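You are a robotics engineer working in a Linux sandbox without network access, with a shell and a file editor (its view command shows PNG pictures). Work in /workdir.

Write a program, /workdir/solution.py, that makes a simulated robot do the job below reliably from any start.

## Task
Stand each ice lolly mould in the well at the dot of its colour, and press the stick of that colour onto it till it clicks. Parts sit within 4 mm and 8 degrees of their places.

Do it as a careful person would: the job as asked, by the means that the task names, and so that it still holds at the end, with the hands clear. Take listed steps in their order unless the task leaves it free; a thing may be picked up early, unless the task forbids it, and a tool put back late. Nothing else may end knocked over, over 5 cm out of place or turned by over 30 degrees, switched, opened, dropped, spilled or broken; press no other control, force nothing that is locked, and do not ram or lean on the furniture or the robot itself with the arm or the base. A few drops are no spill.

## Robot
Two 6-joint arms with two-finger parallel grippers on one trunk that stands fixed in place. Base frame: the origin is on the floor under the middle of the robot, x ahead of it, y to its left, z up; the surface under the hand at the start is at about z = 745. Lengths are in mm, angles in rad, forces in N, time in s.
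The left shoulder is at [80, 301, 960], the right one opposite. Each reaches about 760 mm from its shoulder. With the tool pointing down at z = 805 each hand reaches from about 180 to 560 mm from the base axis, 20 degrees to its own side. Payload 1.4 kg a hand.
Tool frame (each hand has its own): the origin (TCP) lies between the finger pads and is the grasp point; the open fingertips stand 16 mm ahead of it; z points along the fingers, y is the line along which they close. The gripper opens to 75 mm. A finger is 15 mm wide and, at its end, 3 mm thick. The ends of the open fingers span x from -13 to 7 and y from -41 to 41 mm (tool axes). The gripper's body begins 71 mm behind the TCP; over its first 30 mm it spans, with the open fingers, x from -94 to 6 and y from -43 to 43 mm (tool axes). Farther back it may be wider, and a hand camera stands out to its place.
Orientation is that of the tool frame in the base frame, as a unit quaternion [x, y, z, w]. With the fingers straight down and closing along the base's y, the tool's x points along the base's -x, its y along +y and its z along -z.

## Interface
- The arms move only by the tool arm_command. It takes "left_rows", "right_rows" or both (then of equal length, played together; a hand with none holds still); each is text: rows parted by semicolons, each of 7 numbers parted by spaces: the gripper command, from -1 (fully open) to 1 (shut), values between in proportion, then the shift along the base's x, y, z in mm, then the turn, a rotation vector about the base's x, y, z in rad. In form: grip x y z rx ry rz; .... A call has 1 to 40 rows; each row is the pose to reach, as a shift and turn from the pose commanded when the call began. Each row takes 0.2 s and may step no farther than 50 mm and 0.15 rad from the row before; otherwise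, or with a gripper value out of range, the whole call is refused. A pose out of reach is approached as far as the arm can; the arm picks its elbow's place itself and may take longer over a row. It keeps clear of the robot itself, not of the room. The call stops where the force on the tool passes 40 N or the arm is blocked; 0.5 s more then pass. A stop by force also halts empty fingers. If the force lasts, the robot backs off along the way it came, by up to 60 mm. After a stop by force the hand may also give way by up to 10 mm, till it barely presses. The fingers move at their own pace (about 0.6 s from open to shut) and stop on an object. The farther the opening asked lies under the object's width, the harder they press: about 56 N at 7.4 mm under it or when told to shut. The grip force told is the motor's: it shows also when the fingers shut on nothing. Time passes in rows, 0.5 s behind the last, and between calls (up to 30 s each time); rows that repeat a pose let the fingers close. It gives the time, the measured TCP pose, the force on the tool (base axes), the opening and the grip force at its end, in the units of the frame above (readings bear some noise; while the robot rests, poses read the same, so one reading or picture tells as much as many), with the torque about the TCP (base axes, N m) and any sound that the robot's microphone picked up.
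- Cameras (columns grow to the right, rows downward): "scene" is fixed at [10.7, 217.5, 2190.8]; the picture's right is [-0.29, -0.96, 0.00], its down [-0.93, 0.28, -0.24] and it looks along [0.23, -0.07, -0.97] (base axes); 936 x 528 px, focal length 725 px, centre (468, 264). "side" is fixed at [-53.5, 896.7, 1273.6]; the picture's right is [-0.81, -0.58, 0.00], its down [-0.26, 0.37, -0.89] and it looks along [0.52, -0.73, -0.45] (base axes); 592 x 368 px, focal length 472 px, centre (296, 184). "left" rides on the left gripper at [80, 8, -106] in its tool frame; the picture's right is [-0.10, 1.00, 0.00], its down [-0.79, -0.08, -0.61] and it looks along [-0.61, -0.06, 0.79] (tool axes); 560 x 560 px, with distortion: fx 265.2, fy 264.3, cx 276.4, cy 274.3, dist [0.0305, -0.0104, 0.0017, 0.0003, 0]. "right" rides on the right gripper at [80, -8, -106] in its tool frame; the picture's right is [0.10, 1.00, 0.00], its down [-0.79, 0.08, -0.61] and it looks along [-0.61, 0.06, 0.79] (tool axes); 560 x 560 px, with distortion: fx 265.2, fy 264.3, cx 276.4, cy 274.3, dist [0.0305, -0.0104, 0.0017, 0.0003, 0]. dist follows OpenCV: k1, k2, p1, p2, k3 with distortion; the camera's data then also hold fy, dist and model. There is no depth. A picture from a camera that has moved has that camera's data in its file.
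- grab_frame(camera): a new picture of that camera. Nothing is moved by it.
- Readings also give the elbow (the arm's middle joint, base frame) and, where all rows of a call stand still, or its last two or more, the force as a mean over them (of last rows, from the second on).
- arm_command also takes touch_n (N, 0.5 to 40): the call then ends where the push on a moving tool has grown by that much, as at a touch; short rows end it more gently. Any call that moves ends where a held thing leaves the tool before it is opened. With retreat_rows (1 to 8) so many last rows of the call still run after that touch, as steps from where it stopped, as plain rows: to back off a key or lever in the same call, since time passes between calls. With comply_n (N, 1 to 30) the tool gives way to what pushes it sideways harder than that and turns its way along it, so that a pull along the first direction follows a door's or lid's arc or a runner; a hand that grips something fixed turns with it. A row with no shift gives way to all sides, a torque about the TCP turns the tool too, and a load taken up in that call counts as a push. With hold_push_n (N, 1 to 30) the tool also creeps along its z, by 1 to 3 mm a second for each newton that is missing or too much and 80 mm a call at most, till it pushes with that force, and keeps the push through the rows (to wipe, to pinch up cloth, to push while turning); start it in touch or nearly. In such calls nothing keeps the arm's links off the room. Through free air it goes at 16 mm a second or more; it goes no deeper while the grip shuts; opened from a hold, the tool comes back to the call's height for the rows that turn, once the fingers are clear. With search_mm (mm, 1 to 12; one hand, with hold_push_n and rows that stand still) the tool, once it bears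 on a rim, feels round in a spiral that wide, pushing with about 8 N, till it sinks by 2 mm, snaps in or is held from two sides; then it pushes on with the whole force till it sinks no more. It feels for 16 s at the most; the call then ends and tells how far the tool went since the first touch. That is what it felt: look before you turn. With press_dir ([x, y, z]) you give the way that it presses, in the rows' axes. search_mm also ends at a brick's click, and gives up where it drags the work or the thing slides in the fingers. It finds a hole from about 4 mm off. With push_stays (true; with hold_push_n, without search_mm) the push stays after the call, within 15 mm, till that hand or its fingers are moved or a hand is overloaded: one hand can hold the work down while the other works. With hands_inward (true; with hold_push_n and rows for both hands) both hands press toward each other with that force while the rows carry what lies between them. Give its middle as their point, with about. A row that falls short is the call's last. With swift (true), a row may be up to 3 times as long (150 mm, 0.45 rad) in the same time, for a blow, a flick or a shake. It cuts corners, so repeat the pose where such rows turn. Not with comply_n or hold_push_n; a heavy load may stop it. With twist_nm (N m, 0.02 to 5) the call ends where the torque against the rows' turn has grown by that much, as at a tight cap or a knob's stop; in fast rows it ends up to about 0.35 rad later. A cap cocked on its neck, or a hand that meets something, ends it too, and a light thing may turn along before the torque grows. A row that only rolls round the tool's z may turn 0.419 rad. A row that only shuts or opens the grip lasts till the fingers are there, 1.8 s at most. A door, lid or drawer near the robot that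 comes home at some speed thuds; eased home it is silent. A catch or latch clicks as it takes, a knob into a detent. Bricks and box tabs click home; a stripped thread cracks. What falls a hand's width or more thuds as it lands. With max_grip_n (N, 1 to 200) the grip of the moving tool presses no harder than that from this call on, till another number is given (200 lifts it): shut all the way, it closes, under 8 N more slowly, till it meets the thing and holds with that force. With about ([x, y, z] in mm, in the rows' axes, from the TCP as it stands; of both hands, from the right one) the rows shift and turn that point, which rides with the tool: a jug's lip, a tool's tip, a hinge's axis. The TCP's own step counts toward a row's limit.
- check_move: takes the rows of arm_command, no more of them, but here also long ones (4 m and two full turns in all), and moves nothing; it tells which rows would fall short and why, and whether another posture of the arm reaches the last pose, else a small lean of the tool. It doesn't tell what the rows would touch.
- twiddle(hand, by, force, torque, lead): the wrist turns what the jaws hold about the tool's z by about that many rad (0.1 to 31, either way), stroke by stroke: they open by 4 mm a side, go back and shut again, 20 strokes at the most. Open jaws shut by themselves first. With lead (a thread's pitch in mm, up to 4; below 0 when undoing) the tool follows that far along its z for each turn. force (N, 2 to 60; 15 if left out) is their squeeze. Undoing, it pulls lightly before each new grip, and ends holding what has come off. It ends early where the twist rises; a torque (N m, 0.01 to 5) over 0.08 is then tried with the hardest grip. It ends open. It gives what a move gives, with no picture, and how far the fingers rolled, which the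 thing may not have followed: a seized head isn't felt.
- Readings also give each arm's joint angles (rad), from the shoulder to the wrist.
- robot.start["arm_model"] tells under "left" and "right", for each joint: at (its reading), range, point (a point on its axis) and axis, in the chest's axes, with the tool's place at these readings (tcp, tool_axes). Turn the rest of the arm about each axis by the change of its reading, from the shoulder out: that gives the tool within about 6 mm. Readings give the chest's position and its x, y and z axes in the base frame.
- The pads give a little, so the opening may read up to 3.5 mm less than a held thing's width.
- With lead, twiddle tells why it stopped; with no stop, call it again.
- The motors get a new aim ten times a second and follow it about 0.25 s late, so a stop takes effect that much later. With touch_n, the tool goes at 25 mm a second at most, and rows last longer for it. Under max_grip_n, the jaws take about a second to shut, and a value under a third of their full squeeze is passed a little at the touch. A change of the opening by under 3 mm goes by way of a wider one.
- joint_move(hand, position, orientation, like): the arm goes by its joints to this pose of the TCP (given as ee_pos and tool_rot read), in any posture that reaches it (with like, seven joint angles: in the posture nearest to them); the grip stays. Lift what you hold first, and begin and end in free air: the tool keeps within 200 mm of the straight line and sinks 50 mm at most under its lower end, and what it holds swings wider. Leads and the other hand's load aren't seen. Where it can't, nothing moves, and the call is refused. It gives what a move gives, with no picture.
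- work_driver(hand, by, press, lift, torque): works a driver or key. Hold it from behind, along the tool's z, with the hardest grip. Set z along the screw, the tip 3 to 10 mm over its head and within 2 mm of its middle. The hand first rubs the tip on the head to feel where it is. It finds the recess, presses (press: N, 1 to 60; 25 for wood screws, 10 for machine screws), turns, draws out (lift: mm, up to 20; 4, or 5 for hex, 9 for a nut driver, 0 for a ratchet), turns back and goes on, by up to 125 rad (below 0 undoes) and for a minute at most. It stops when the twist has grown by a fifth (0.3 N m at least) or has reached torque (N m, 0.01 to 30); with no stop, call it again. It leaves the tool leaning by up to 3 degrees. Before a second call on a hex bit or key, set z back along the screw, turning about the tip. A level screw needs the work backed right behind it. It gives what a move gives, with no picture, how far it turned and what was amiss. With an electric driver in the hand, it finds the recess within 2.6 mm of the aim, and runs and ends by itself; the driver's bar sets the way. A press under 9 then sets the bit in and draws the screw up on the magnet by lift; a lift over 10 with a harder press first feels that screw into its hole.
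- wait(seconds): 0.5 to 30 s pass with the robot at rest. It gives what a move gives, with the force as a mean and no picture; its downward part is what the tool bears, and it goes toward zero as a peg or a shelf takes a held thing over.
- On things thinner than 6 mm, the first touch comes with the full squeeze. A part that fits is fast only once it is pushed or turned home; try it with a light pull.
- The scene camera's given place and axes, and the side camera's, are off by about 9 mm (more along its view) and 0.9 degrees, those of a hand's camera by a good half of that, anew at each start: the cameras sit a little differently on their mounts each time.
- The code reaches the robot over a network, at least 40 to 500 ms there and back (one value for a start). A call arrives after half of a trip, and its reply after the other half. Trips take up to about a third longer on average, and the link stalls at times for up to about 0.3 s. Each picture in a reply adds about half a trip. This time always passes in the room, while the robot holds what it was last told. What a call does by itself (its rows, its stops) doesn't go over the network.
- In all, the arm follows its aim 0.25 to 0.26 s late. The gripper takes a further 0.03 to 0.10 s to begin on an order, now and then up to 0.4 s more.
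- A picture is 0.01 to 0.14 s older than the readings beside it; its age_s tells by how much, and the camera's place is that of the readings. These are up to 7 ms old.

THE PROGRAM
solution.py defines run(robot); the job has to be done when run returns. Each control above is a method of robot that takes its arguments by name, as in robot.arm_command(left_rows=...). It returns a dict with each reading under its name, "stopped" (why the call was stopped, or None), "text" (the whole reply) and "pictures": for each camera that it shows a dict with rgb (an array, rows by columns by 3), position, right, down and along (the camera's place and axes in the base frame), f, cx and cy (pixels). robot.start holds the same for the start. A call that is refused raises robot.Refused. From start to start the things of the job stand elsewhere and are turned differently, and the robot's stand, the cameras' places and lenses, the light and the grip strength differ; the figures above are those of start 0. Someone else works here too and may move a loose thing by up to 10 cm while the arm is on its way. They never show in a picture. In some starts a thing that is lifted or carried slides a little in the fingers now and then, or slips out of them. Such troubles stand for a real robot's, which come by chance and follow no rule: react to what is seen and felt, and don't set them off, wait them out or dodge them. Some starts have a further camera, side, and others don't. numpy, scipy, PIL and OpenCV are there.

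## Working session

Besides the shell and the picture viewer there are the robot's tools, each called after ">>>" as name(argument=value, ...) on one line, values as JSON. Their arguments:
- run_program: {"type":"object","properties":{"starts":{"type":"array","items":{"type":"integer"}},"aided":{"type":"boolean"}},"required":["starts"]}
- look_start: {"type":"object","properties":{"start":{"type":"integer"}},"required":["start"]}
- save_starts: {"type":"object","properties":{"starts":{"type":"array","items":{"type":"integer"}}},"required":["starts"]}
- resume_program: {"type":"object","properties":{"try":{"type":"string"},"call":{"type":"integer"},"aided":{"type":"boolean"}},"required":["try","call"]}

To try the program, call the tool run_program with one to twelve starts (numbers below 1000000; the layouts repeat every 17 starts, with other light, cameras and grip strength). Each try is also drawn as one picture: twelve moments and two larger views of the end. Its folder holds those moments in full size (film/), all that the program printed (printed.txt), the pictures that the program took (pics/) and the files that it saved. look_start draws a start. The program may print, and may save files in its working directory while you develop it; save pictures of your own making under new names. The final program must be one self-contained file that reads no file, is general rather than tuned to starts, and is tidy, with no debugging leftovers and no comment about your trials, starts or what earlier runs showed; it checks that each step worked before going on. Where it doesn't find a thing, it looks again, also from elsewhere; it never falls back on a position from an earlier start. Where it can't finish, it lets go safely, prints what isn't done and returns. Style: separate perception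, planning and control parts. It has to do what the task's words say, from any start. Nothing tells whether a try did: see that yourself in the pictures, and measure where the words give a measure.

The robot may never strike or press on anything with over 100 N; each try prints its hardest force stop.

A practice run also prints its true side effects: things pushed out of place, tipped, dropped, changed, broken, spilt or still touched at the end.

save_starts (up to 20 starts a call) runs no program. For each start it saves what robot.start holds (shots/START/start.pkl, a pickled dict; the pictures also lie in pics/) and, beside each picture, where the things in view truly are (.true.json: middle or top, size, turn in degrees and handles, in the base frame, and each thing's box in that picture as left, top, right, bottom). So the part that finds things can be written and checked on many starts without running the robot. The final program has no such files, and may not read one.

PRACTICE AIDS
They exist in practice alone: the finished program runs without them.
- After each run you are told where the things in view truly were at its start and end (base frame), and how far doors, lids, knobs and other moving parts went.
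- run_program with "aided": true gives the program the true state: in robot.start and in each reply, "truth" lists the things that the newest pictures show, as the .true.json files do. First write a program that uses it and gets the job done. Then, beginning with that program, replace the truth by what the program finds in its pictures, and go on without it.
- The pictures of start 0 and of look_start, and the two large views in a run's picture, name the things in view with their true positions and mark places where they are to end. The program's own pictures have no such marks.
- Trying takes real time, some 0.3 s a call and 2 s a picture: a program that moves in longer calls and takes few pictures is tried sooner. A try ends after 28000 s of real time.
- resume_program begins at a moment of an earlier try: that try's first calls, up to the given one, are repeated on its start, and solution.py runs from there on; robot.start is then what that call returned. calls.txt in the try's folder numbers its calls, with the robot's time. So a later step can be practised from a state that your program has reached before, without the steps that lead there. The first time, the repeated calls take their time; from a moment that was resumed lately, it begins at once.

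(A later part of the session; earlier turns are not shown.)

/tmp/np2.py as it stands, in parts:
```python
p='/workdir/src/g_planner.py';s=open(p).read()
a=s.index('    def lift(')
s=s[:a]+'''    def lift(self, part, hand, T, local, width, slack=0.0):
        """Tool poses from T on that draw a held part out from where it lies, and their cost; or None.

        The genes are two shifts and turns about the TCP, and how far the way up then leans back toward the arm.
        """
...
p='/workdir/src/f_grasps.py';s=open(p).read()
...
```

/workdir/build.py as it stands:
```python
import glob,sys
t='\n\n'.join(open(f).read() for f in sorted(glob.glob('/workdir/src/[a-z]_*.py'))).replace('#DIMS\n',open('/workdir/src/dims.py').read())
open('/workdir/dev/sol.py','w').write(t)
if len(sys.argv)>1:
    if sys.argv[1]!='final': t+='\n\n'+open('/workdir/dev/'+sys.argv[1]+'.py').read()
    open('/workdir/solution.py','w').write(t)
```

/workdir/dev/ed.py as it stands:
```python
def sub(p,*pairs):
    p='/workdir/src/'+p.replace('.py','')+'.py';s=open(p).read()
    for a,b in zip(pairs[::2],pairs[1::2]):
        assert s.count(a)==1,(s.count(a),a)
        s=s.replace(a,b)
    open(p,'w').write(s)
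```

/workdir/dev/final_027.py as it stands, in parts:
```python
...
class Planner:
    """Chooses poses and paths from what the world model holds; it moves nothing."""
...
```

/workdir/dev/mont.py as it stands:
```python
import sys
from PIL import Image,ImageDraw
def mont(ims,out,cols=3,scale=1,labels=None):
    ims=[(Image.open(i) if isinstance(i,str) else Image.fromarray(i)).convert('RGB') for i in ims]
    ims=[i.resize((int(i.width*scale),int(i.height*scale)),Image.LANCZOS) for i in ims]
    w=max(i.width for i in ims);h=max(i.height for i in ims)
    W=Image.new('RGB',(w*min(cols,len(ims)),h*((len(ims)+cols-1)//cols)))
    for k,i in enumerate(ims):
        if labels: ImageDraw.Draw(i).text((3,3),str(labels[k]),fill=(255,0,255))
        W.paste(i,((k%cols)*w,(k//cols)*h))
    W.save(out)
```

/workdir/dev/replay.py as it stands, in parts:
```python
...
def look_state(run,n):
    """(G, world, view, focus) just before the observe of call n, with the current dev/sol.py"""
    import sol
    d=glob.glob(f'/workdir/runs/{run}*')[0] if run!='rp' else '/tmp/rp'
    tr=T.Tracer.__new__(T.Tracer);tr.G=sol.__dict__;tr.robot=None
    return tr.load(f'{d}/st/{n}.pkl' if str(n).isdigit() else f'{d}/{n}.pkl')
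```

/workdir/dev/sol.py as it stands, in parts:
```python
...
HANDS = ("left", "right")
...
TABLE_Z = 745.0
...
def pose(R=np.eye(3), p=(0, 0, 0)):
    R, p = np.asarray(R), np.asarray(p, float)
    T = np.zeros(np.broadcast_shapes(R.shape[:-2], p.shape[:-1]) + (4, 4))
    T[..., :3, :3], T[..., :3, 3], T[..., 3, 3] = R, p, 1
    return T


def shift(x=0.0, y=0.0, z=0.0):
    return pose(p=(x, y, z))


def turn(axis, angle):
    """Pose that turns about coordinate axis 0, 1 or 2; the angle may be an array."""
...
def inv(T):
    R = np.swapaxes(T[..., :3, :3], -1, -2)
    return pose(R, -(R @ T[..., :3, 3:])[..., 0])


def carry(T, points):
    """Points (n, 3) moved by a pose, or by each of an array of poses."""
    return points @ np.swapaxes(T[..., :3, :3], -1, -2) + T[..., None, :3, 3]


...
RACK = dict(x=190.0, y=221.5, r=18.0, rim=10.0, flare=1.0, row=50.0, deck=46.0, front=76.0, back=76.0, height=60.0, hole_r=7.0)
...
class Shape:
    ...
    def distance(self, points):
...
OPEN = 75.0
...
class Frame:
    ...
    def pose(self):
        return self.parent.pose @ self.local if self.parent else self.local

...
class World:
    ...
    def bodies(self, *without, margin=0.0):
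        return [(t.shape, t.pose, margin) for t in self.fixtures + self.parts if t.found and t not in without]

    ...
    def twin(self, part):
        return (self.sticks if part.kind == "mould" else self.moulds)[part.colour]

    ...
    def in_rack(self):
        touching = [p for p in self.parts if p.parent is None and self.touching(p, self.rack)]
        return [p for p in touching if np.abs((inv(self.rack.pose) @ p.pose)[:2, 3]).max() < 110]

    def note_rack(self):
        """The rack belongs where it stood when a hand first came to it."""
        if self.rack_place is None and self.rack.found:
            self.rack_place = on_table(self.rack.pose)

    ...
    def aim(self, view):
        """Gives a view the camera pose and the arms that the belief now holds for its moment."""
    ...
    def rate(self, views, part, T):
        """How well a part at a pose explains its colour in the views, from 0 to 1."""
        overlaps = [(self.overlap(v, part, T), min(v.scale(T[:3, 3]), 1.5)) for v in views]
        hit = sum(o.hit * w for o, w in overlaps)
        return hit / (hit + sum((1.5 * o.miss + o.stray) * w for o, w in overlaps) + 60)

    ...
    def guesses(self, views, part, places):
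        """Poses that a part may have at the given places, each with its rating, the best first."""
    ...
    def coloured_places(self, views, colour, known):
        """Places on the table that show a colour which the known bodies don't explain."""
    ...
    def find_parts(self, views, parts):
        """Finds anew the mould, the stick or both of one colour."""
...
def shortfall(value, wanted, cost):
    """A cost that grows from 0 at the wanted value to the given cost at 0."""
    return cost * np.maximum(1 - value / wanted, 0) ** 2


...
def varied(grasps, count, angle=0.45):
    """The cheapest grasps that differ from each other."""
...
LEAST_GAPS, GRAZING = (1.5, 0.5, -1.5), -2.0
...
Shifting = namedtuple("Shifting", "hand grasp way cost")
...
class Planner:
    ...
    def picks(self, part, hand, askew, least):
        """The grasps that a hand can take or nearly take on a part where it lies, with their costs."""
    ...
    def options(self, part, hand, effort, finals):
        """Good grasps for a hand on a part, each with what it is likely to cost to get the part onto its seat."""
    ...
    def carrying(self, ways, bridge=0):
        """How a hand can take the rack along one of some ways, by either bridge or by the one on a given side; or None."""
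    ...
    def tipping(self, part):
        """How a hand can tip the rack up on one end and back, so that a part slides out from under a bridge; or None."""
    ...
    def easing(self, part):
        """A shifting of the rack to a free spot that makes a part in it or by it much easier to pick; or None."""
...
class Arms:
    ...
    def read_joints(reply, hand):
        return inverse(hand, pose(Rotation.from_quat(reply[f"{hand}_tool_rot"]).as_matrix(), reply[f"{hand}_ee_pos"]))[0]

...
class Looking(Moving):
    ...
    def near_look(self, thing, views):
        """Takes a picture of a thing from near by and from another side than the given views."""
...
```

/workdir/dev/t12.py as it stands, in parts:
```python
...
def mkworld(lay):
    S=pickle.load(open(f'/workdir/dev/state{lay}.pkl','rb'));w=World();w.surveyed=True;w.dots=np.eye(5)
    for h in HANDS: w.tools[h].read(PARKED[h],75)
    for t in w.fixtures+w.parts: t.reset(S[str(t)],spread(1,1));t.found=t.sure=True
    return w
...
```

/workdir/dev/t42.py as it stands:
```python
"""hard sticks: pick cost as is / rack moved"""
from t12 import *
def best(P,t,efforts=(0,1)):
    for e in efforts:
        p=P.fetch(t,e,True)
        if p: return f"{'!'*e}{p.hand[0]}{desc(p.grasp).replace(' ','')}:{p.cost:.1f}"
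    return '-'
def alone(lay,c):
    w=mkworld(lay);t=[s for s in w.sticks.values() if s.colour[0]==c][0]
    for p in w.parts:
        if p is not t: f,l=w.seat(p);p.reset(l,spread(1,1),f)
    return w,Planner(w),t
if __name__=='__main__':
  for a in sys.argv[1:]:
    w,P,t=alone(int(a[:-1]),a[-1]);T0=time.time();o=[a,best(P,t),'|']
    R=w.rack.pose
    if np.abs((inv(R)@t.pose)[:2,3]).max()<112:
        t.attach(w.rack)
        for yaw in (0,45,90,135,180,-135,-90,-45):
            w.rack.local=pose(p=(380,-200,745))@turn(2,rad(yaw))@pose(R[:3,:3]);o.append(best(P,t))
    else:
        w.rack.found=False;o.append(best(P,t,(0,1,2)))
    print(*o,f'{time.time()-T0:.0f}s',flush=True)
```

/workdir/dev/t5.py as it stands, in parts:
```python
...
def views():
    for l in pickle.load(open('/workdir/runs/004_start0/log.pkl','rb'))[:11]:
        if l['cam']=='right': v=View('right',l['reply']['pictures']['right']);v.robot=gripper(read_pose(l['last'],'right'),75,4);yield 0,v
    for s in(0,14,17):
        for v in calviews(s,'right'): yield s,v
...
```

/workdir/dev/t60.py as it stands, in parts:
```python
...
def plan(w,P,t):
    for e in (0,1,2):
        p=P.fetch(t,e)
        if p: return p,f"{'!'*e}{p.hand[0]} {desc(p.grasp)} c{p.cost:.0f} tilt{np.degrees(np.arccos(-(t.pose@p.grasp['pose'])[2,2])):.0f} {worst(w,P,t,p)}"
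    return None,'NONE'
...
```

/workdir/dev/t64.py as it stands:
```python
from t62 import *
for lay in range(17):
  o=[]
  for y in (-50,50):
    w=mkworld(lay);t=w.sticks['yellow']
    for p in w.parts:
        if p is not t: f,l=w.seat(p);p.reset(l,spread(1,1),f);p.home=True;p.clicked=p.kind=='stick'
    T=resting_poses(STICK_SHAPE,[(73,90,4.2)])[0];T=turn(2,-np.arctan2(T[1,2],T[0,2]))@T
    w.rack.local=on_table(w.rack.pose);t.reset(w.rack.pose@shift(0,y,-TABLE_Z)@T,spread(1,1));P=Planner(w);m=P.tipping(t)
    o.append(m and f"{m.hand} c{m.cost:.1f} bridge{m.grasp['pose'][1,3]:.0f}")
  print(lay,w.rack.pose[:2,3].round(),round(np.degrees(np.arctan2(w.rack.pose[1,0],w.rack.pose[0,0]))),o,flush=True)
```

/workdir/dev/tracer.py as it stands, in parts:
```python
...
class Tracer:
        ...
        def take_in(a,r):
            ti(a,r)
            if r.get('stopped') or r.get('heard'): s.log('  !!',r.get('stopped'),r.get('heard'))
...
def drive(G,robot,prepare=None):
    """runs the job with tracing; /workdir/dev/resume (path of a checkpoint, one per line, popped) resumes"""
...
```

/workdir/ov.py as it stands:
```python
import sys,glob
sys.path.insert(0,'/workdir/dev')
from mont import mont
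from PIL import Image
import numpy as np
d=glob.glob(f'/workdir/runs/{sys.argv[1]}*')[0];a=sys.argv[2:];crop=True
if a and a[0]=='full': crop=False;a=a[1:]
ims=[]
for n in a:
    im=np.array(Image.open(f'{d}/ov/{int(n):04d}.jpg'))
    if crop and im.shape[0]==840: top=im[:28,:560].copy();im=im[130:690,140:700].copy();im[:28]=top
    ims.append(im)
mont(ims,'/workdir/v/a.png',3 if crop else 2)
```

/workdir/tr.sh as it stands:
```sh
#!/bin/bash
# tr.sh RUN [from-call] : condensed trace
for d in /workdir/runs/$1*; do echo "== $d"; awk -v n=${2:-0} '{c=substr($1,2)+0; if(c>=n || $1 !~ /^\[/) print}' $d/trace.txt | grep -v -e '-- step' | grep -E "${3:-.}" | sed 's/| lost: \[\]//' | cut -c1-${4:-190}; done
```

```bash
cd /workdir/dev && export OMP_NUM_THREADS=1 OPENBLAS_NUM_THREADS=1 && cat > /tmp/e3.py <<'E'
import sys;sys.path.insert(0,'/workdir/dev')
from ed import sub
sub('g_planner','''    def carrying(self, ways, bridge=0):
        """How a hand can take the rack along one of some ways, by either bridge or by the one on a given side; or None."""''',
'''    def carrying(self, ways):
        """How a hand can take the rack along one of some ways, rather by the bridge that gets higher; or None."""''',
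'''                grasps = self.picks(rack, hand, False, LEAST_GAPS[0])
                grasps = varied(grasps[bridge * grasps["pose"][:, 1, 3] >= 0], 60, 0.15)
''','''                grasps = varied(self.picks(rack, hand, False, LEAST_GAPS[0]), 60, 0.15)
''','''                    options.append(Shifting(''','''                    costs += shortfall((way[:, None] @ grasps["held"])[..., 2, 3].max(0) - TABLE_Z, 150, 10)
                    options.append(Shifting(''',
'''        y = (inv(start) @ part.pose)[1, 3]
        if part not in self.world.in_rack() or abs(abs(y) - RACK["row"]) > RACK["deck"] / 2 + 8:
            return None
''','''        off_bridge = abs(abs((inv(start) @ part.pose)[1, 3]) - RACK["row"])
        if part not in self.world.in_rack() or off_bridge > RACK["deck"] / 2 + 8:
            return None
''',
'''        ways = {end: start @ shift(y=end * RACK["y"] / 2) @ turn(0, -end * angles) @ shift(y=-end * RACK["y"] / 2) for end in (-1, 1)}
        return next(filter(None, (self.carrying([ways[end]], -end) for end in (np.sign(y), -np.sign(y)))), None)
''','''        return self.carrying([start @ shift(y=end * RACK["y"] / 2) @ turn(0, -end * angles) @ shift(y=-end * RACK["y"] / 2) for end in (-1, 1)])
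''')
E
python3 /tmp/e3.py; cat > w_53.py <<'E'
import sys
sys.path.insert(0,'/workdir/dev')
import tracer
def run(robot):
    ld=tracer.Tracer.load
    def load(s,path):
        job=ld(s,path);a=job.skills.arms
        if '030_start53' in path:
            a.command={h:a.read_joints(robot.start,h) for h in HANDS};a.adrift=set(HANDS)
            a.opening={h:min(OPEN,robot.start[f'{h}_finger_gap']) for h in HANDS};a.take_in(robot.start)
        job.fumbles=0
        return job
    tracer.Tracer.load=load
    tracer.drive(globals(),robot)
E
cd ..; python3 build.py w_53; echo 030:400 > dev/resume; cd dev; python3 t64.py
```

```text
0 [518. -25.] -90 ['right c1.9 bridge50', 'right c1.9 bridge50']
1 [511. -25.] -90 ['right c1.8 bridge50', 'right c1.8 bridge50']
2 [ 511. -275.] -90 ['right c2.1 bridge50', 'right c2.1 bridge50']
3 [508. -88.] -94 ['right c1.4 bridge50', 'right c1.4 bridge50']
4 [ 511. -175.] -90 ['right c1.7 bridge50', 'right c1.7 bridge50']
5 [511. -75.] -90 ['right c1.7 bridge50', 'right c1.7 bridge50']
6 [511. -25.] -90 ['right c1.8 bridge50', 'right c1.8 bridge50']
7 [510.  23.] -90 ['right c1.9 bridge50', 'right c1.9 bridge50']
8 [561. -75.] -90 ['right c2.9 bridge-50', 'right c2.9 bridge-50']
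9 [511. -75.] -90 ['right c1.7 bridge50', 'right c1.7 bridge50']
10 [ 511. -125.] -90 ['right c1.8 bridge50', 'right c1.8 bridge50']
11 [511. -25.] -90 ['right c1.8 bridge50', 'right c1.8 bridge50']
12 [509. -97.] -88 ['right c1.9 bridge50', 'right c1.9 bridge50']
13 [511. -75.] -90 ['right c1.7 bridge50', 'right c1.7 bridge50']
14 [511. -25.] -90 ['right c1.8 bridge50', 'right c1.8 bridge50']
15 [511. -75.] -90 ['right c1.7 bridge50', 'right c1.7 bridge50']
16 [515. -32.] -94 ['right c1.6 bridge50', 'right c1.6 bridge50']
```

>>> resume_program(try="029_start53", call=372, aided=true)

```text
start 53: the program ran to its end; ended at 1174 s after 140 calls; force stops 0; side effects: none; picture: runs/031_start53/film.png
truly, at the start (base frame, mm): white lolly stand middle [500.0, -12.0, 763.0], turned -115.0 degrees; red lolly mould middle [551.0, 282.0, 785.0], turned 80.0 degrees; orange lolly mould middle [529.0, 422.0, 781.0], turned 79.0 degrees; yellow lolly mould middle [561.0, 206.0, 785.0], turned -88.0 degrees; green lolly mould middle [344.0, 154.0, 781.0], turned -27.0 degrees; blue lolly mould middle [492.0, 291.0, 785.0], turned 93.0 degrees; red lolly stick middle [326.0, -312.0, 757.0], turned 180.0 degrees; orange lolly stick middle [610.0, -542.0, 762.0], turned 96.0 degrees; yellow lolly stick middle [505.0, -345.0, 771.0], turned -138.0 degrees; green lolly stick middle [363.0, -292.0, 762.0], turned 104.0 degrees; blue lolly stick middle [561.0, -250.0, 802.0], turned -90.0 degrees; grey tray middle [511.0, -275.0, 775.0], turned -90.0 degrees; teal tray middle [511.0, 235.0, 751.0], turned -90.0 degrees
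truly, at the end (base frame, mm): white lolly stand middle [500.0, -12.0, 763.0], turned -115.0 degrees; red lolly mould middle [539.0, 71.0, 791.0], turned 65.0 degrees; orange lolly mould middle [519.0, 30.0, 791.0], turned 65.0 degrees; yellow lolly mould middle [500.0, -13.0, 791.0], turned -113.0 degrees; green lolly mould middle [480.0, -54.0, 791.0], turned -116.0 degrees; blue lolly mould middle [461.0, -96.0, 791.0], turned 65.0 degrees; red lolly stick middle [539.0, 71.0, 818.0], turned 65.0 degrees; orange lolly stick middle [519.0, 30.0, 819.0], turned 66.0 degrees; yellow lolly stick middle [500.0, -13.0, 819.0], turned -113.0 degrees; green lolly stick middle [480.0, -54.0, 818.0], turned -116.0 degrees; blue lolly stick middle [461.0, -96.0, 818.0], turned -114.0 degrees
Trouble: the yellow stick isn't seen where it was
Trouble: the yellow stick isn't seen where it was
All five moulds stand in their wells, with their sticks clicked on.
```

```bash
cd /workdir; ./tr.sh 031 0 . 200 | grep -v push
```

```text
== /workdir/runs/031_start53
[400 t770 r0] resumed ('/workdir/runs/030_start53/ck400.pkl', 400)
[400 t770 r5] EASING yellow stick
[400 t770 r6]   easing False
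[400 t770 r6] PICK yellow stick right h0 ah7 mis-7/4 sp14 c11.5 total 11.8 least 1.5 tooltilt 9 at [ 497. -354.  771.] tilt 94 true [462.0, -293.0, 774.0] tilt 110
[403 t778 r15]   look right yellow stick:False 1.9mm 0.3d | lost: ['yellow stick']
[403 t778 r15] TROUBLE the yellow stick isn't seen where it was
[403 t778 r15] SEARCH yellow stick
[405 t784 r20]   look scene  | lost: ['yellow stick']
[406 t784 r22]   look side  | lost: ['blue mould', 'yellow stick']
[406 t784 r23]   vantage left[307.4  43.  844. ]
[409 t793 r32]   look left yellow stick:True 11.9mm 4.0d 
[409 t793 r34]   vantage left[505.4  81.1 971.7]
[412 t803 r43]   look left yellow stick:None 0.7mm 0.2d 
[412 t803 r45]   vantage right[ 611.1 -411.5  876.1]
[416 t814 r54]   look right yellow stick:None 1.8mm 0.3d 
[416 t814 r57]   vantage left[307.2 -64.4 843.5]
[419 t826 r68]   look left yellow stick:None 1.3mm 0.1d 
[419 t826 r70]   vantage left[535.1  74.5 981.9]
[422 t839 r81]   look left yellow stick:None 0.9mm 0.2d 
[422 t839 r81]   found yellow stick True at [502. -22. 799.] tilt 26 true [462.0, -292.0, 773.0] tilt 108
[422 t839 r142] PICK yellow stick left h0 ah12 mis-6/11 sp18 c4.9 total 5.7 least 0.5 tooltilt 51 at [502. -22. 799.] tilt 26 true [462.0, -292.0, 773.0] tilt 108
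[427 t883 r173]   look left yellow stick:None 1.4mm 0.2d 
[427 t883 r173]   vantage left[420.  127.6 891.6]
[430 t890 r181]   look left yellow stick:None 2.4mm 0.4d 
[430 t890 r181]   vantage left[309.  -70.  835.1]
[433 t900 r191]   look left yellow stick:None 1.2mm 0.1d 
[433 t900 r191]   vantage right[ 554.6 -166.2 1017.3]
[436 t909 r201]   look right yellow stick:None 0.6mm 0.1d 
[436 t909 r201] TROUBLE the yellow stick isn't seen where it was
[436 t909 r201] SEARCH yellow stick
[440 t925 r215]   look scene  
[441 t925 r217]   look side  | lost: ['blue mould']
[443 t930 r223]   look left  
[445 t933 r226]   look left  
[447 t937 r231]   look left  
[449 t941 r235]   look left  
[452 t951 r244]   look right  
[454 t954 r248]   look right  
[456 t958 r252]   look right  
[458 t962 r257]   look right  
[459 t968 r264]   vantage right[ 300.8 -454.1  836.4]
[461 t976 r271]   look right yellow stick:True 3.1mm 2.4d 
[461 t976 r273]   found yellow stick True at [ 454. -300.  772.] tilt 108 true [462.0, -292.0, 773.0] tilt 108
[461 t976 r289] SHIFT RACK right c1.5 from [ 503.8 -284.9] to [ 503.8 -284.9] turn 0 load ['yellow stick']
[463 t1001 r305]   look right rack:True 1.3mm 0.2d 
[465 t1003 r308]   look right rack:True 0.5mm 0.1d 
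[466 t1006 r310]   settle 1.4->1.4 in 0
[467 t1007 r312]   took gap 43.7 of 46.0 F [-0.6 -0.9  1.3]
[470 t1018 r327]   shifted [ 502.8 -285.1  745. ]
[472 t1022 r332]   look scene  
[473 t1022 r334]   look side  | lost: ['blue mould', 'yellow stick']
[473 t1022 r334] RECHECK blue mould
[473 t1022 r334]   vantage right[273.9 -77.5 832. ]
[476 t1031 r343]   look right blue mould:True 1.5mm 0.2d 
[476 t1031 r343]   rechecked blue mould True
[476 t1031 r343] SEARCH yellow stick
[478 t1038 r351]   look scene  
[479 t1038 r352]   look side  | lost: ['blue mould', 'yellow stick']
[479 t1038 r353]   vantage right[ 288.5 -335.   927.6]
[481 t1044 r359]   look right yellow stick:True 2.5mm 13.2d 
[481 t1044 r360]   vantage right[ 320.3 -498.1  813.6]
[483 t1050 r366]   look right yellow stick:True 3.9mm 1.5d 
[483 t1050 r368]   found yellow stick True at [ 396. -333.  765.] tilt 107 true [404.0, -324.0, 766.0] tilt 106
[483 t1050 r370] PICK yellow stick right h5 ah3 mis-0/0 sp16 c6.5 total 6.9 least 1.5 tooltilt 3 at [ 396. -333.  765.] tilt 107 true [404.0, -324.0, 766.0] tilt 106
[485 t1060 r379]   look right yellow stick:True 1.0mm 1.4d 
[485 t1060 r379]   adjusted h5 ah3 mis-0/0 sp16 c0.8
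[487 t1063 r382]   look right yellow stick:True 0.3mm 0.2d 
[488 t1064 r384]   settle 4.6->1.7 in 1
[490 t1066 r386]   look right yellow stick:True 0.2mm 0.4d 
[490 t1066 r386]   settle 1.0->1.1 in 0
[491 t1068 r388]   took gap 11.0 of 11.9 F [ 0.7 -0.2  2. ]
[492 t1068 r390]   look right yellow stick:True 1.8mm 2.2d 
[492 t1068 r390]   lift 0.3
[494 t1072 r397]   look right yellow stick:True 0.5mm 0.2d 
[494 t1072 r397] HANDOVER yellow stick from right h0 ah6 mis0/-0 sp20 c1.7 cost 5.9
[498 t1084 r414]   look left yellow stick:True 1.2mm 2.7d 
[500 t1086 r419]   look left yellow stick:True 0.4mm 0.6d 
[502 t1091 r424]   settle 2.8->1.8 in 1
[503 t1092 r426]   took gap 11.1 of 10.6 F [-0.4 -0.2  0.4]
[508 t1104 r444]   look left yellow stick:True 1.8mm 0.3d 
[508 t1104 r444] SEAT yellow stick left tooltilt 31
[510 t1112 r456]   vantage right[ 484.7 -290.   907.3]
[513 t1119 r467]   look left yellow mould:True 1.2mm 0.2d; yellow stick:True 0.1mm 0.4d; relerr [ 2.3  1.  -1. ] 
[514 t1119 r470]   look right yellow mould:True 1.1mm 0.1d; yellow stick:True 1.4mm 0.1d; relerr [ 1.2  1.5 -0.2] 
[515 t1123 r474]    glide F [ 0.2 -0.6  0.3] off [ 2.3 36.7  0.2]
[516 t1123 r476]   look left yellow mould:True 1.6mm 0.2d; yellow stick:True 1.2mm 0.2d; relerr [ 1.6  0.1 -0.6] 
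[517 t1123 r479]   look right yellow mould:True 0.2mm 0.1d; yellow stick:True 1.0mm 0.9d; relerr [ 0.8  0.5 -0.3] 
[520 t1128 r487]   settle 4.8->3.3 in 3
[526 t1138 r508]   !! None snap
[530 t1144 r516]   look left yellow mould:True 2.0mm 0.9d; yellow stick:True 2.2mm 1.3d 
[531 t1144 r518]   look right yellow mould:True 0.4mm 0.6d; yellow stick:True 0.9mm 0.3d 
[531 t1144 r518]   HOME yellow stick [0.1 0.3 0.5] true [500.0, -13.0, 819.0] tilt 0
[535 t1158 r531]   look scene  
[536 t1158 r533]   look side  
[536 t1158 r533]   vantage left[295.5 149.  811. ]
[539 t1167 r542]   look left stand:True 1.2mm 0.1d 
[540 t1174 r546] END cpu 128 rss 470 []
```

View /workdir/runs/031_start53/film.png

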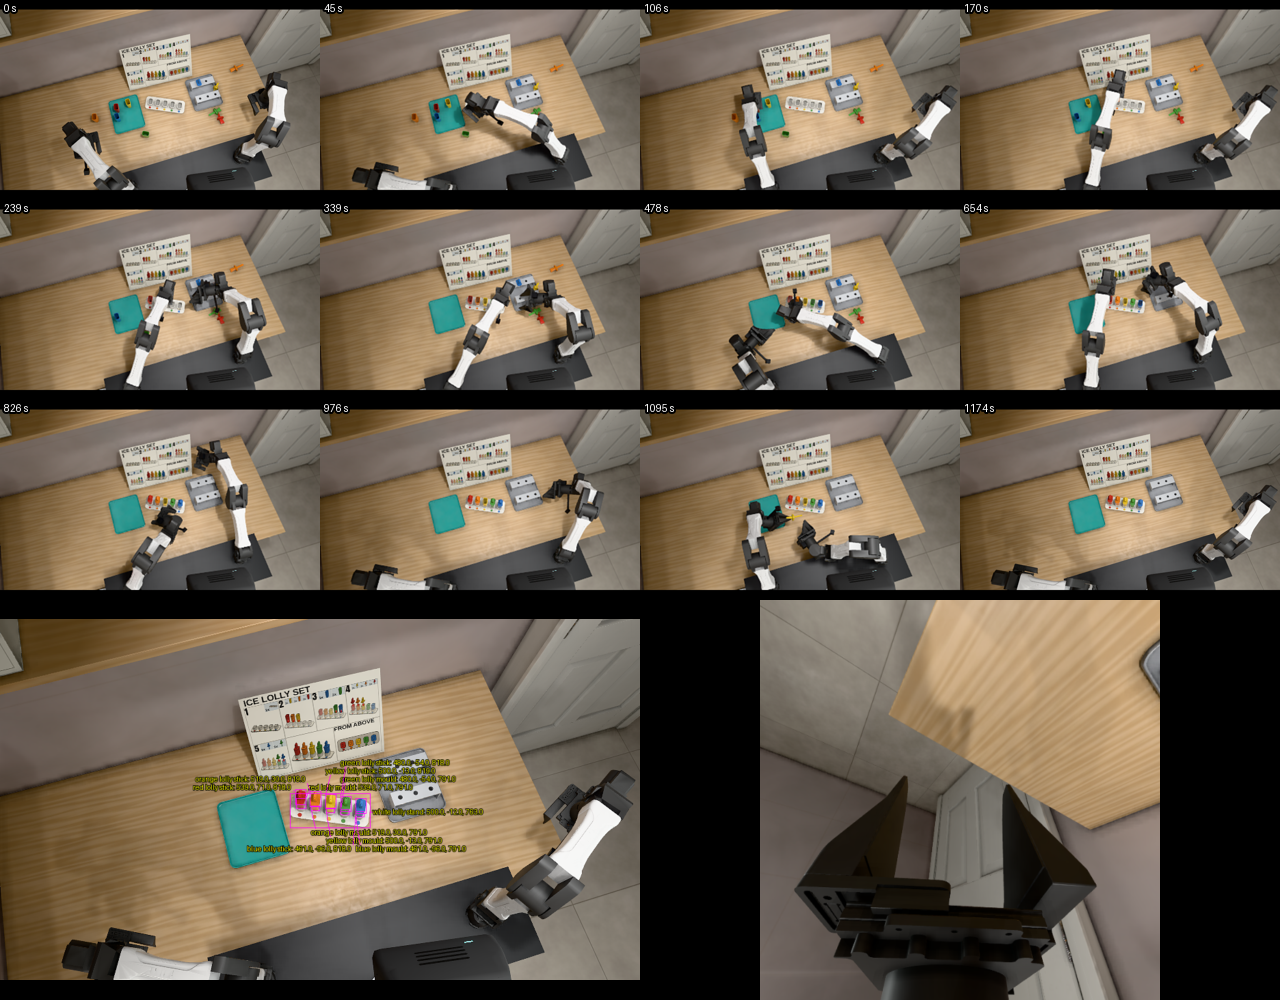

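```bash
cd /workdir && grep -n "class Overlap" -A32 src/c_vision.py; rm -f v/a.png; python3 ov.py 031 409 412 416 419 481 483
```

```text
287:class Overlap:
288-    """How well a shape at a pose covers the pixels of its colour, in square mm; a hole is a miss well inside the outline."""
289-
290-    def __init__(self, view, shape, T, colour, bodies, twins):
291-        centre = carry(T, shape.centre[None])[0]
292-        self.hit = self.miss = self.hole = self.stray = 0.0
293-        if view.project(centre)[1] < 40:
294-            return
295-        cell = max(1.0, 1.5 * view.scale(centre))
296-        corners = view.project(carry(T, shape.corners))[0]
297-        low = np.maximum(corners.min(0) - 14 * cell, 0)
298-        high = np.minimum(corners.max(0) + 14 * cell, view.size - 1)
299-        if (high - low < 2 * cell).any():
300-            return
301-        grid = np.stack(np.meshgrid(*(np.arange(a, b, cell) for a, b in zip(low, high))), -1)
302-        coloured = sample(view.feature(colour), grid)
303-        canvas = np.zeros(coloured.shape, np.uint8)
304-        paint(canvas, [(view.project(carry(T, b.corners))[0] - low) / cell for b in shape.blocks])
305-        eye = view.pose[:3, 3]
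306-        rays = view.rays(grid[canvas > 0])
307-        local = carry(inv(T), np.vstack([eye, eye + rays]))
308-        entry = crossings(shape, local[0], local[1:]).min(1)
309-        on = np.isfinite(entry)
310-        visible = ~hidden(view, eye + rays[on] * entry[on, None], bodies)
311-        inside, maybe = (image[canvas > 0][on] for image in (coloured, sample(view.feature("maybe " + colour), grid)))
312-        near = cv2.dilate(canvas, np.ones((3, 3), np.uint8)) > 0
313-        for twin, twin_pose, _ in twins:
314-            other = paint(np.zeros_like(canvas), [(view.project(carry(twin_pose, b.corners))[0] - low) / cell for b in twin.blocks])
315-            near |= cv2.dilate(other, np.ones((5, 5), np.uint8)) > 0
316-        area = (cell / view.scale(centre)) ** 2
317-        self.hit = area * float((inside * np.where(visible, 1, 0.6)).sum())
318-        missing = ramp(maybe, 0.6, 0) * visible
319-        self.miss = area * float(missing.sum())
```

View /workdir/v/a.png

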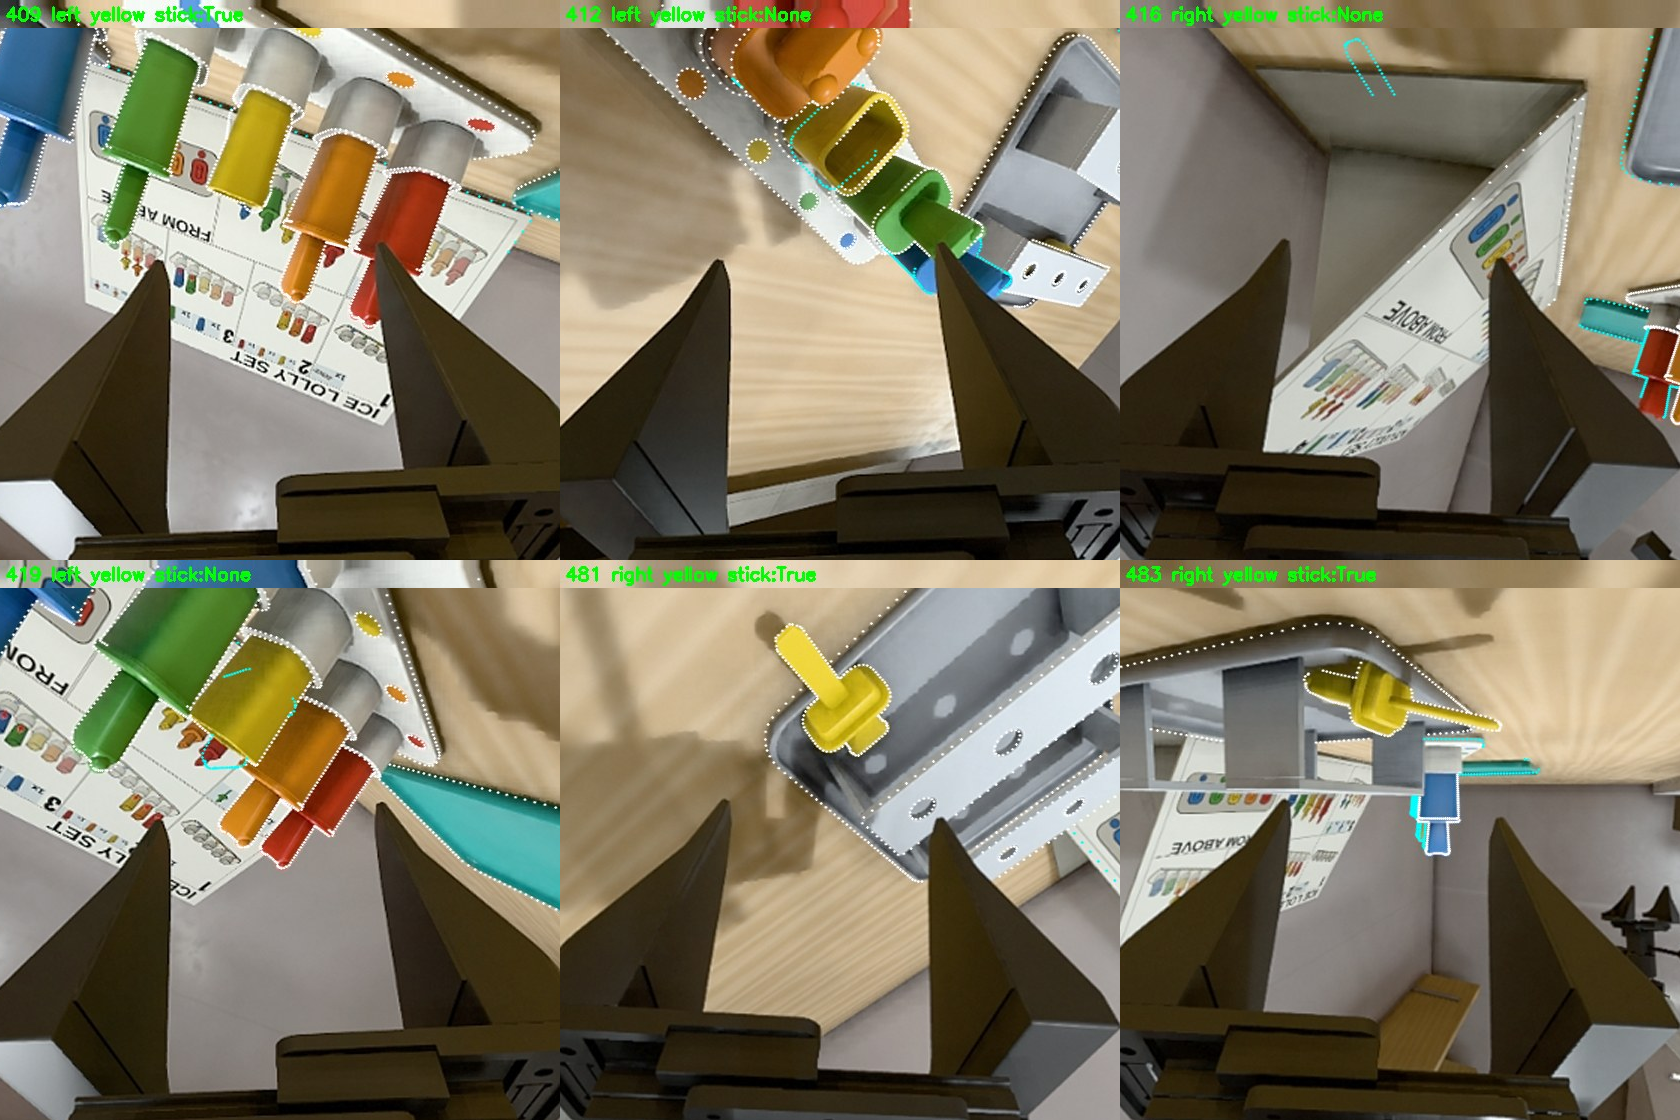

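```bash
cd /workdir/dev && export OMP_NUM_THREADS=1 OPENBLAS_NUM_THREADS=1 && cat > /tmp/e4.py <<'E'
import sys;sys.path.insert(0,'/workdir/dev')
from ed import sub
sub('e_world','''        """A part's pose fitted from a rough start, with a rating that is above 1 for a good fit."""''',
'''        """A part's pose fitted from a rough start, with a rating that is above 1 for a good fit and 0 for one inside another thing."""''',
'''        return self.rate(views, part, fit.pose) + 0.3 * fit.support - 0.03 * max(0, sunk - 3) if fit.count else 0, fit
''','''        core = carry(fit.pose, np.array([CORES[part.kind]]))
        if not fit.count or any(shape.distance(carry(inv(T), core))[0] < -5 for shape, T, _ in self.bodies(part)):
            return 0, fit
        return self.rate(views, part, fit.pose) + 0.3 * fit.support - 0.03 * max(0, sunk - 3), fit
''','''WAYS_ROUND = (''','''CORES = {"mould": (0.0, 0.0, 45.0), "stick": (0.0, 0.0, 3.0)}
WAYS_ROUND = (''')
sub('i_skills','''        for count in range(5):
            world.find_parts(''','''        for count in range(6):
            world.find_parts(''','''            if part.found:
                views.append(self.near_look(part, views)[0])''','''            if part.found and (swept or count < 3):
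                views.append(self.near_look(part, views)[0])''')
E
python3 /tmp/e4.py; cd ..; python3 build.py; cd dev; cat > t65.py <<'E'
from viz import *
from replay import look_state
def view_of(n):
    w,v,f=look_state('031',n);return w,v
import sol
sets=[(405,406),(405,406,409),(405,406,409,412),(405,406,409,412,416,419,422),(440,441)]
def fix(v):
    pic=dict(rgb=v.rgb);return v
for s in sets:
    ws=[view_of(n) for n in s];w=ws[-1][0];t=w.sticks['yellow'];views=[w.aim(v) for _,v in ws]
    t.found=False
    known=[(x.shape,x.pose,0) for x in (w.leaflet,w.twin(t))]
    places=w.coloured_places(views,'yellow',known)
    print(s,np.array(places).round(),[(round(r,2),f.pose[:3,3].round()) for r,f in w.guesses(views,t,places)[:3]])
E
python3 t65.py
```

```text
(405, 406) [[ 474. -291.  775.]
 [ 473. -159.  775.]] [(np.float64(0.75), array([ 459., -323.,  771.])), (np.float64(0.69), array([ 464., -324.,  774.])), (np.float64(0.67), array([ 461., -321.,  767.]))]
(405, 406, 409) [[ 474. -290.  775.]
 [ 474. -158.  775.]] [(np.float64(0.73), array([ 459., -324.,  770.])), (np.float64(0.71), array([ 464., -325.,  772.])), (np.float64(0.66), array([ 458., -322.,  767.]))]
(405, 406, 409, 412) [[ 474. -290.  775.]
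 [ 473. -158.  775.]
 [ 701. -216.  775.]] [(np.float64(0.41), array([498., -76., 761.])), (np.float64(0.38), array([501., -71., 769.])), (np.float64(0.33), array([494., -57., 784.]))]
(405, 406, 409, 412, 416, 419, 422) [[ 474. -290.  775.]
 [ 473. -158.  775.]
 [ 703. -216.  775.]] [(np.float64(1.12), array([ 456., -306.,  775.])), (np.float64(1.03), array([ 458., -307.,  770.])), (np.float64(1.02), array([ 458., -307.,  770.]))]
(440, 441) [[ 473. -291.  775.]
 [ 473. -158.  775.]] [(np.float64(0.73), array([ 458., -322.,  771.])), (np.float64(0.68), array([ 464., -325.,  774.])), (np.float64(0.67), array([ 458., -321.,  769.]))]
```

```bash
cd /workdir/dev && export OMP_NUM_THREADS=1 OPENBLAS_NUM_THREADS=1 && cat > t66.py <<'E'
"""each stick in/near the rack, alone: pick, tipping, easing"""
from t42 import *
from t60 import plan
for lay in map(int,sys.argv[1:]):
    w0=mkworld(lay)
    for s in w0.sticks.values():
        L=inv(w0.rack.pose)@s.pose
        if np.abs(L[:2,3]).max()>150 or L[2,2]>0.95: continue
        w,P,t=alone(lay,s.colour[0]);p,r=plan(w,P,t);o=[f'{lay}{s.colour[0]} at {L[:3,3].round()} yaw {np.degrees(np.arctan2(L[1,2],L[0,2])):.0f} tilt {np.degrees(np.arccos(L[2,2])):.0f}',r]
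        if p is None or p.cost>9:
            w.note_rack();o.append('tip' if P.tipping(t) else '-');m=P.easing(t)
            if m:
                M=m.way[-1]@inv(w.rack.pose);o.append(f'ease {np.degrees(np.arctan2(M[1,0],M[0,0])):.0f}')
                for x in [w.rack]+w.in_rack(): x.local=M@x.local
                o.append(plan(w,P,t)[1])
        print(' | '.join(o),flush=True)
E
(timeout 570 python3 t66.py 0 1 2 3 4 5 6 7 8 > /tmp/a.txt 2>&1 &  timeout 570 python3 t66.py 9 10 11 12 13 14 15 16 > /tmp/b.txt 2>&1; wait); cat /tmp/a.txt /tmp/b.txt
```

```text
0r at [-42. -80.  19.] yaw 17 tilt 106 | r h5 m9 c7 tilt8 pen0.7/0
0y at [ 47. -80.  25.] yaw 93 tilt 109 | r h4 m1 c6 tilt19 pen-0.7/3
1r at [  25. -100.   18.] yaw -89 tilt 93 | l h1 m1 c10 tilt52 pen-0.5/1 | -
1o at [52. 73. 18.] yaw -150 tilt 108 | r h5 m12 c7 tilt19 pen-1.4/12
1y at [124.  67.  14.] yaw -93 tilt 107 | r h5 m6 c6 tilt32 pen7.7/0
1g at [-54. -86.  18.] yaw 34 tilt 107 | r h5 m3 c7 tilt10 pen0.2/0
2y at [77.  0. 25.] yaw 43 tilt 94 | r h0 m13 c12 tilt11 pen-0.1/0 | -
2g at [  26. -146.   15.] yaw 14 tilt 102 | l h5 m0 c7 tilt42 pen14.6/0
3o at [ 3. 88. 18.] yaw -44 tilt 107 | r h5 m3 c10 tilt35 pen-0.8/2 | -
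3y at [ 27. -86.  18.] yaw 102 tilt 107 | r h5 m1 c6 tilt7 pen-0.5/0
3b at [-118.   47.   15.] yaw 114 tilt 106 | r h5 m3 c6 tilt32 pen3.8/0
4g at [-86. -89.  21.] yaw 170 tilt 103 | r h4 m19 c8 tilt54 pen-1.1/5
5g at [-60. -17.  19.] yaw 5 tilt 106 | r h4 m5 c7 tilt63 pen-2.0/26
5b at [-49. 108.  23.] yaw 90 tilt 76 | r h1 m12 c14 tilt38 pen2.3/0 | - | ease 0 | r h1 m1 c11 tilt24 pen1.6/0
6r at [ -3. -81.  18.] yaw 129 tilt 108 | r h5 m0 c6 tilt15 pen-0.6/4
6y at [ 80. -12.  22.] yaw 95 tilt 109 | r h4 m27 c12 tilt58 pen0.6/0 | -
6g at [-71. -91.  19.] yaw -50 tilt 93 | r h4 m23 c10 tilt61 pen-1.8/15 | -
6b at [-40.  71.  18.] yaw -61 tilt 108 | l h4 m35 c16 tilt50 pen-0.9/3 | tip | ease 0 | r h5 m2 c8 tilt21 pen-2.0/17
7r at [ -71. -139.   14.] yaw -175 tilt 108 | r h5 m1 c5 tilt19 pen6.6/0
7y at [114.   1.  15.] yaw 166 tilt 79 | r h5 m3 c8 tilt12 pen2.5/0
7g at [-69. -85.  19.] yaw -176 tilt 92 | l h1 m6 c12 tilt26 pen0.2/0 | -
7b at [-81.  99.  22.] yaw 83 tilt 102 | l h6 m24 c16 tilt38 pen-0.7/2 | - | ease 0 | r h4 m27 c12 tilt58 pen0.4/0
8o at [73. 92. 19.] yaw 121 tilt 92 | r h5 m8 c8 tilt39 pen-1.5/3
8g at [-53. -89.  20.] yaw 32 tilt 107 | r h4 m5 c8 tilt65 pen-0.6/1
8b at [-21.  70.  19.] yaw -131 tilt 105 | !!r h4 m31 c16 tilt61 pen0.7/0 | tip | ease 0 | r h5 m2 c7 tilt1 pen0.1/0
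9o at [112.  86.  15.] yaw -28 tilt 106 | r h5 m2 c7 tilt41 pen4.4/0
9g at [-84.  -5.  24.] yaw 93 tilt 107 | l h6 m18 c13 tilt24 pen-0.5/0 | -
9b at [14. 84. 18.] yaw -90 tilt 108 | r h5 m4 c7 tilt35 pen-0.3/0
10r at [  1. -75.  18.] yaw 134 tilt 108 | r h5 m2 c6 tilt25 pen-0.2/0
10g at [ -69. -138.   15.] yaw 16 tilt 104 | r h5 m2 c6 tilt10 pen6.6/0
11r at [  7. -14.  19.] yaw -160 tilt 106 | r h4 m24 c10 tilt48 pen-2.0/26 | -
11b at [-92.  18.  20.] yaw 179 tilt 118 | l h2 m4 c12 tilt30 pen0.4/0 | -
12r at [-80. -14.  22.] yaw 75 tilt 109 | r h4 m11 c8 tilt64 pen-1.6/6
12y at [ 20. -10.  18.] yaw 27 tilt 107 | NONE | -
13y at [  9. -94.  19.] yaw 104 tilt 106 | r h5 m0 c6 tilt9 pen-0.3/0
13g at [-49. -82.  19.] yaw 18 tilt 105 | r h5 m16 c8 tilt24 pen1.4/0
13b at [-38.  -1.  19.] yaw -103 tilt 104 | r h6 m14 c16 tilt20 pen0.4/0 | - | ease 0 | r h5 m1 c13 tilt34 pen-1.1/1
14o at [66.  8. 19.] yaw -64 tilt 103 | r h2 m15 c13 tilt15 pen-1.9/18 | -
14g at [ -60. -128.   15.] yaw -86 tilt 106 | r h5 m0 c7 tilt36 pen5.2/0
14b at [ 26. 130.  15.] yaw 75 tilt 106 | r h5 m20 c14 tilt30 pen8.0/0 | - | ease 0 | r h5 m11 c7 tilt30 pen69.5/0
15b at [-60.  12.  19.] yaw -100 tilt 103 | !r h6 m14 c17 tilt13 pen-0.2/0 | - | ease 0 | l h2 m8 c14 tilt23 pen-0.8/1
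16r at [  3. -87.  19.] yaw -133 tilt 92 | l h1 m3 c11 tilt31 pen-0.2/0 | -
16o at [47. 86. 19.] yaw 45 tilt 91 | r h1 m22 c17 tilt20 pen1.9/0 | - | ease -0 | r h1 m5 c12 tilt12 pen1.6/0
16y at [ 82. -86.  19.] yaw 162 tilt 106 | r h5 m0 c6 tilt10 pen-1.0/2
16b at [-72.  92.  19.] yaw 118 tilt 92 | l h1 m25 c16 tilt33 pen0.8/0 | - | ease -0 | r h1 m4 c11 tilt23 pen0.5/0
```

```bash
cd /workdir/dev && export OMP_NUM_THREADS=1 OPENBLAS_NUM_THREADS=1 && cp /tmp/a.txt /tmp/new_a.txt; cp /tmp/b.txt /tmp/new_b.txt; cat > old.py <<'E'
"""old.py script args: runs a dev script against final_027"""
import sys,importlib.util,runpy
sp=importlib.util.spec_from_file_location('sol','/workdir/dev/final_027.py');m=importlib.util.module_from_spec(sp);sys.modules['sol']=m;sp.loader.exec_module(m)
m.Planner.tipping=lambda s,t:None
sys.argv=sys.argv[1:];runpy.run_path(sys.argv[0],run_name='__main__')
E
(timeout 570 python3 old.py t66.py 0 1 2 3 4 5 6 7 8 > /tmp/a.txt 2>&1 &  timeout 570 python3 old.py t66.py 9 10 11 12 13 14 15 16 > /tmp/b.txt 2>&1; wait); diff <(cat /tmp/a.txt /tmp/b.txt) <(cat /tmp/new_a.txt /tmp/new_b.txt)
```

```text
4c4
< 1o at [52. 73. 18.] yaw -150 tilt 108 | r h5 m12 c7 tilt19 pen-1.7/15
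---
> 1o at [52. 73. 18.] yaw -150 tilt 108 | r h5 m12 c7 tilt19 pen-1.4/12
13c13
< 5g at [-60. -17.  19.] yaw 5 tilt 106 | r h4 m5 c7 tilt63 pen-2.0/29
---
> 5g at [-60. -17.  19.] yaw 5 tilt 106 | r h4 m5 c7 tilt63 pen-2.0/26
16c16
< 6y at [ 80. -12.  22.] yaw 95 tilt 109 | r h6 m10 c13 tilt47 pen-0.5/1 | -
---
> 6y at [ 80. -12.  22.] yaw 95 tilt 109 | r h4 m27 c12 tilt58 pen0.6/0 | -
18c18
< 6b at [-40.  71.  18.] yaw -61 tilt 108 | l h4 m31 c16 tilt50 pen-1.9/18 | - | ease 0 | r h5 m1 c8 tilt24 pen-1.9/29
---
> 6b at [-40.  71.  18.] yaw -61 tilt 108 | l h4 m35 c16 tilt50 pen-0.9/3 | tip | ease 0 | r h5 m2 c8 tilt21 pen-2.0/17
22c22
< 7b at [-81.  99.  22.] yaw 83 tilt 102 | l h6 m24 c16 tilt38 pen-0.7/2 | - | ease 0 | r h4 m16 c12 tilt64 pen0.1/0
---
> 7b at [-81.  99.  22.] yaw 83 tilt 102 | l h6 m24 c16 tilt38 pen-0.7/2 | - | ease 0 | r h4 m27 c12 tilt58 pen0.4/0
25c25
< 8b at [-21.  70.  19.] yaw -131 tilt 105 | !!r h4 m32 c16 tilt62 pen0.6/0 | - | ease 0 | r h5 m1 c8 tilt4 pen-0.2/0
---
> 8b at [-21.  70.  19.] yaw -131 tilt 105 | !!r h4 m31 c16 tilt61 pen0.7/0 | tip | ease 0 | r h5 m2 c7 tilt1 pen0.1/0
31,34c31,34
< 11r at [  7. -14.  19.] yaw -160 tilt 106 | r h4 m24 c10 tilt48 pen-2.0/33 | -
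< 11b at [-92.  18.  20.] yaw 179 tilt 118 | l h2 m4 c12 tilt31 pen0.7/0 | -
< 12r at [-80. -14.  22.] yaw 75 tilt 109 | r h4 m2 c8 tilt62 pen-1.6/6
< 12y at [ 20. -10.  18.] yaw 27 tilt 107 | !r h7 m20 c18 tilt18 pen-1.9/25 | -
---
> 11r at [  7. -14.  19.] yaw -160 tilt 106 | r h4 m24 c10 tilt48 pen-2.0/26 | -
> 11b at [-92.  18.  20.] yaw 179 tilt 118 | l h2 m4 c12 tilt30 pen0.4/0 | -
> 12r at [-80. -14.  22.] yaw 75 tilt 109 | r h4 m11 c8 tilt64 pen-1.6/6
> 12y at [ 20. -10.  18.] yaw 27 tilt 107 | NONE | -
37,38c37,38
< 13b at [-38.  -1.  19.] yaw -103 tilt 104 | r h6 m14 c16 tilt20 pen0.4/0 | -
< 14o at [66.  8. 19.] yaw -64 tilt 103 | r h2 m14 c13 tilt13 pen-1.6/24 | -
---
> 13b at [-38.  -1.  19.] yaw -103 tilt 104 | r h6 m14 c16 tilt20 pen0.4/0 | - | ease 0 | r h5 m1 c13 tilt34 pen-1.1/1
> 14o at [66.  8. 19.] yaw -64 tilt 103 | r h2 m15 c13 tilt15 pen-1.9/18 | -
40,41c40,41
< 14b at [ 26. 130.  15.] yaw 75 tilt 106 | r h5 m17 c13 tilt31 pen7.2/0 | - | ease 0 | r h5 m11 c7 tilt30 pen69.5/0
< 15b at [-60.  12.  19.] yaw -100 tilt 103 | !l h6 m2 c20 tilt17 pen-0.7/2 | - | ease 0 | r h2 m4 c14 tilt20 pen0.8/0
---
> 14b at [ 26. 130.  15.] yaw 75 tilt 106 | r h5 m20 c14 tilt30 pen8.0/0 | - | ease 0 | r h5 m11 c7 tilt30 pen69.5/0
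> 15b at [-60.  12.  19.] yaw -100 tilt 103 | !r h6 m14 c17 tilt13 pen-0.2/0 | - | ease 0 | l h2 m8 c14 tilt23 pen-0.8/1
45c45
< 16b at [-72.  92.  19.] yaw 118 tilt 92 | l h1 m19 c16 tilt33 pen-0.1/0 | - | ease -0 | r h1 m5 c11 tilt26 pen-0.9/1
---
> 16b at [-72.  92.  19.] yaw 118 tilt 92 | l h1 m25 c16 tilt33 pen0.8/0 | - | ease -0 | r h1 m4 c11 tilt23 pen0.5/0
```

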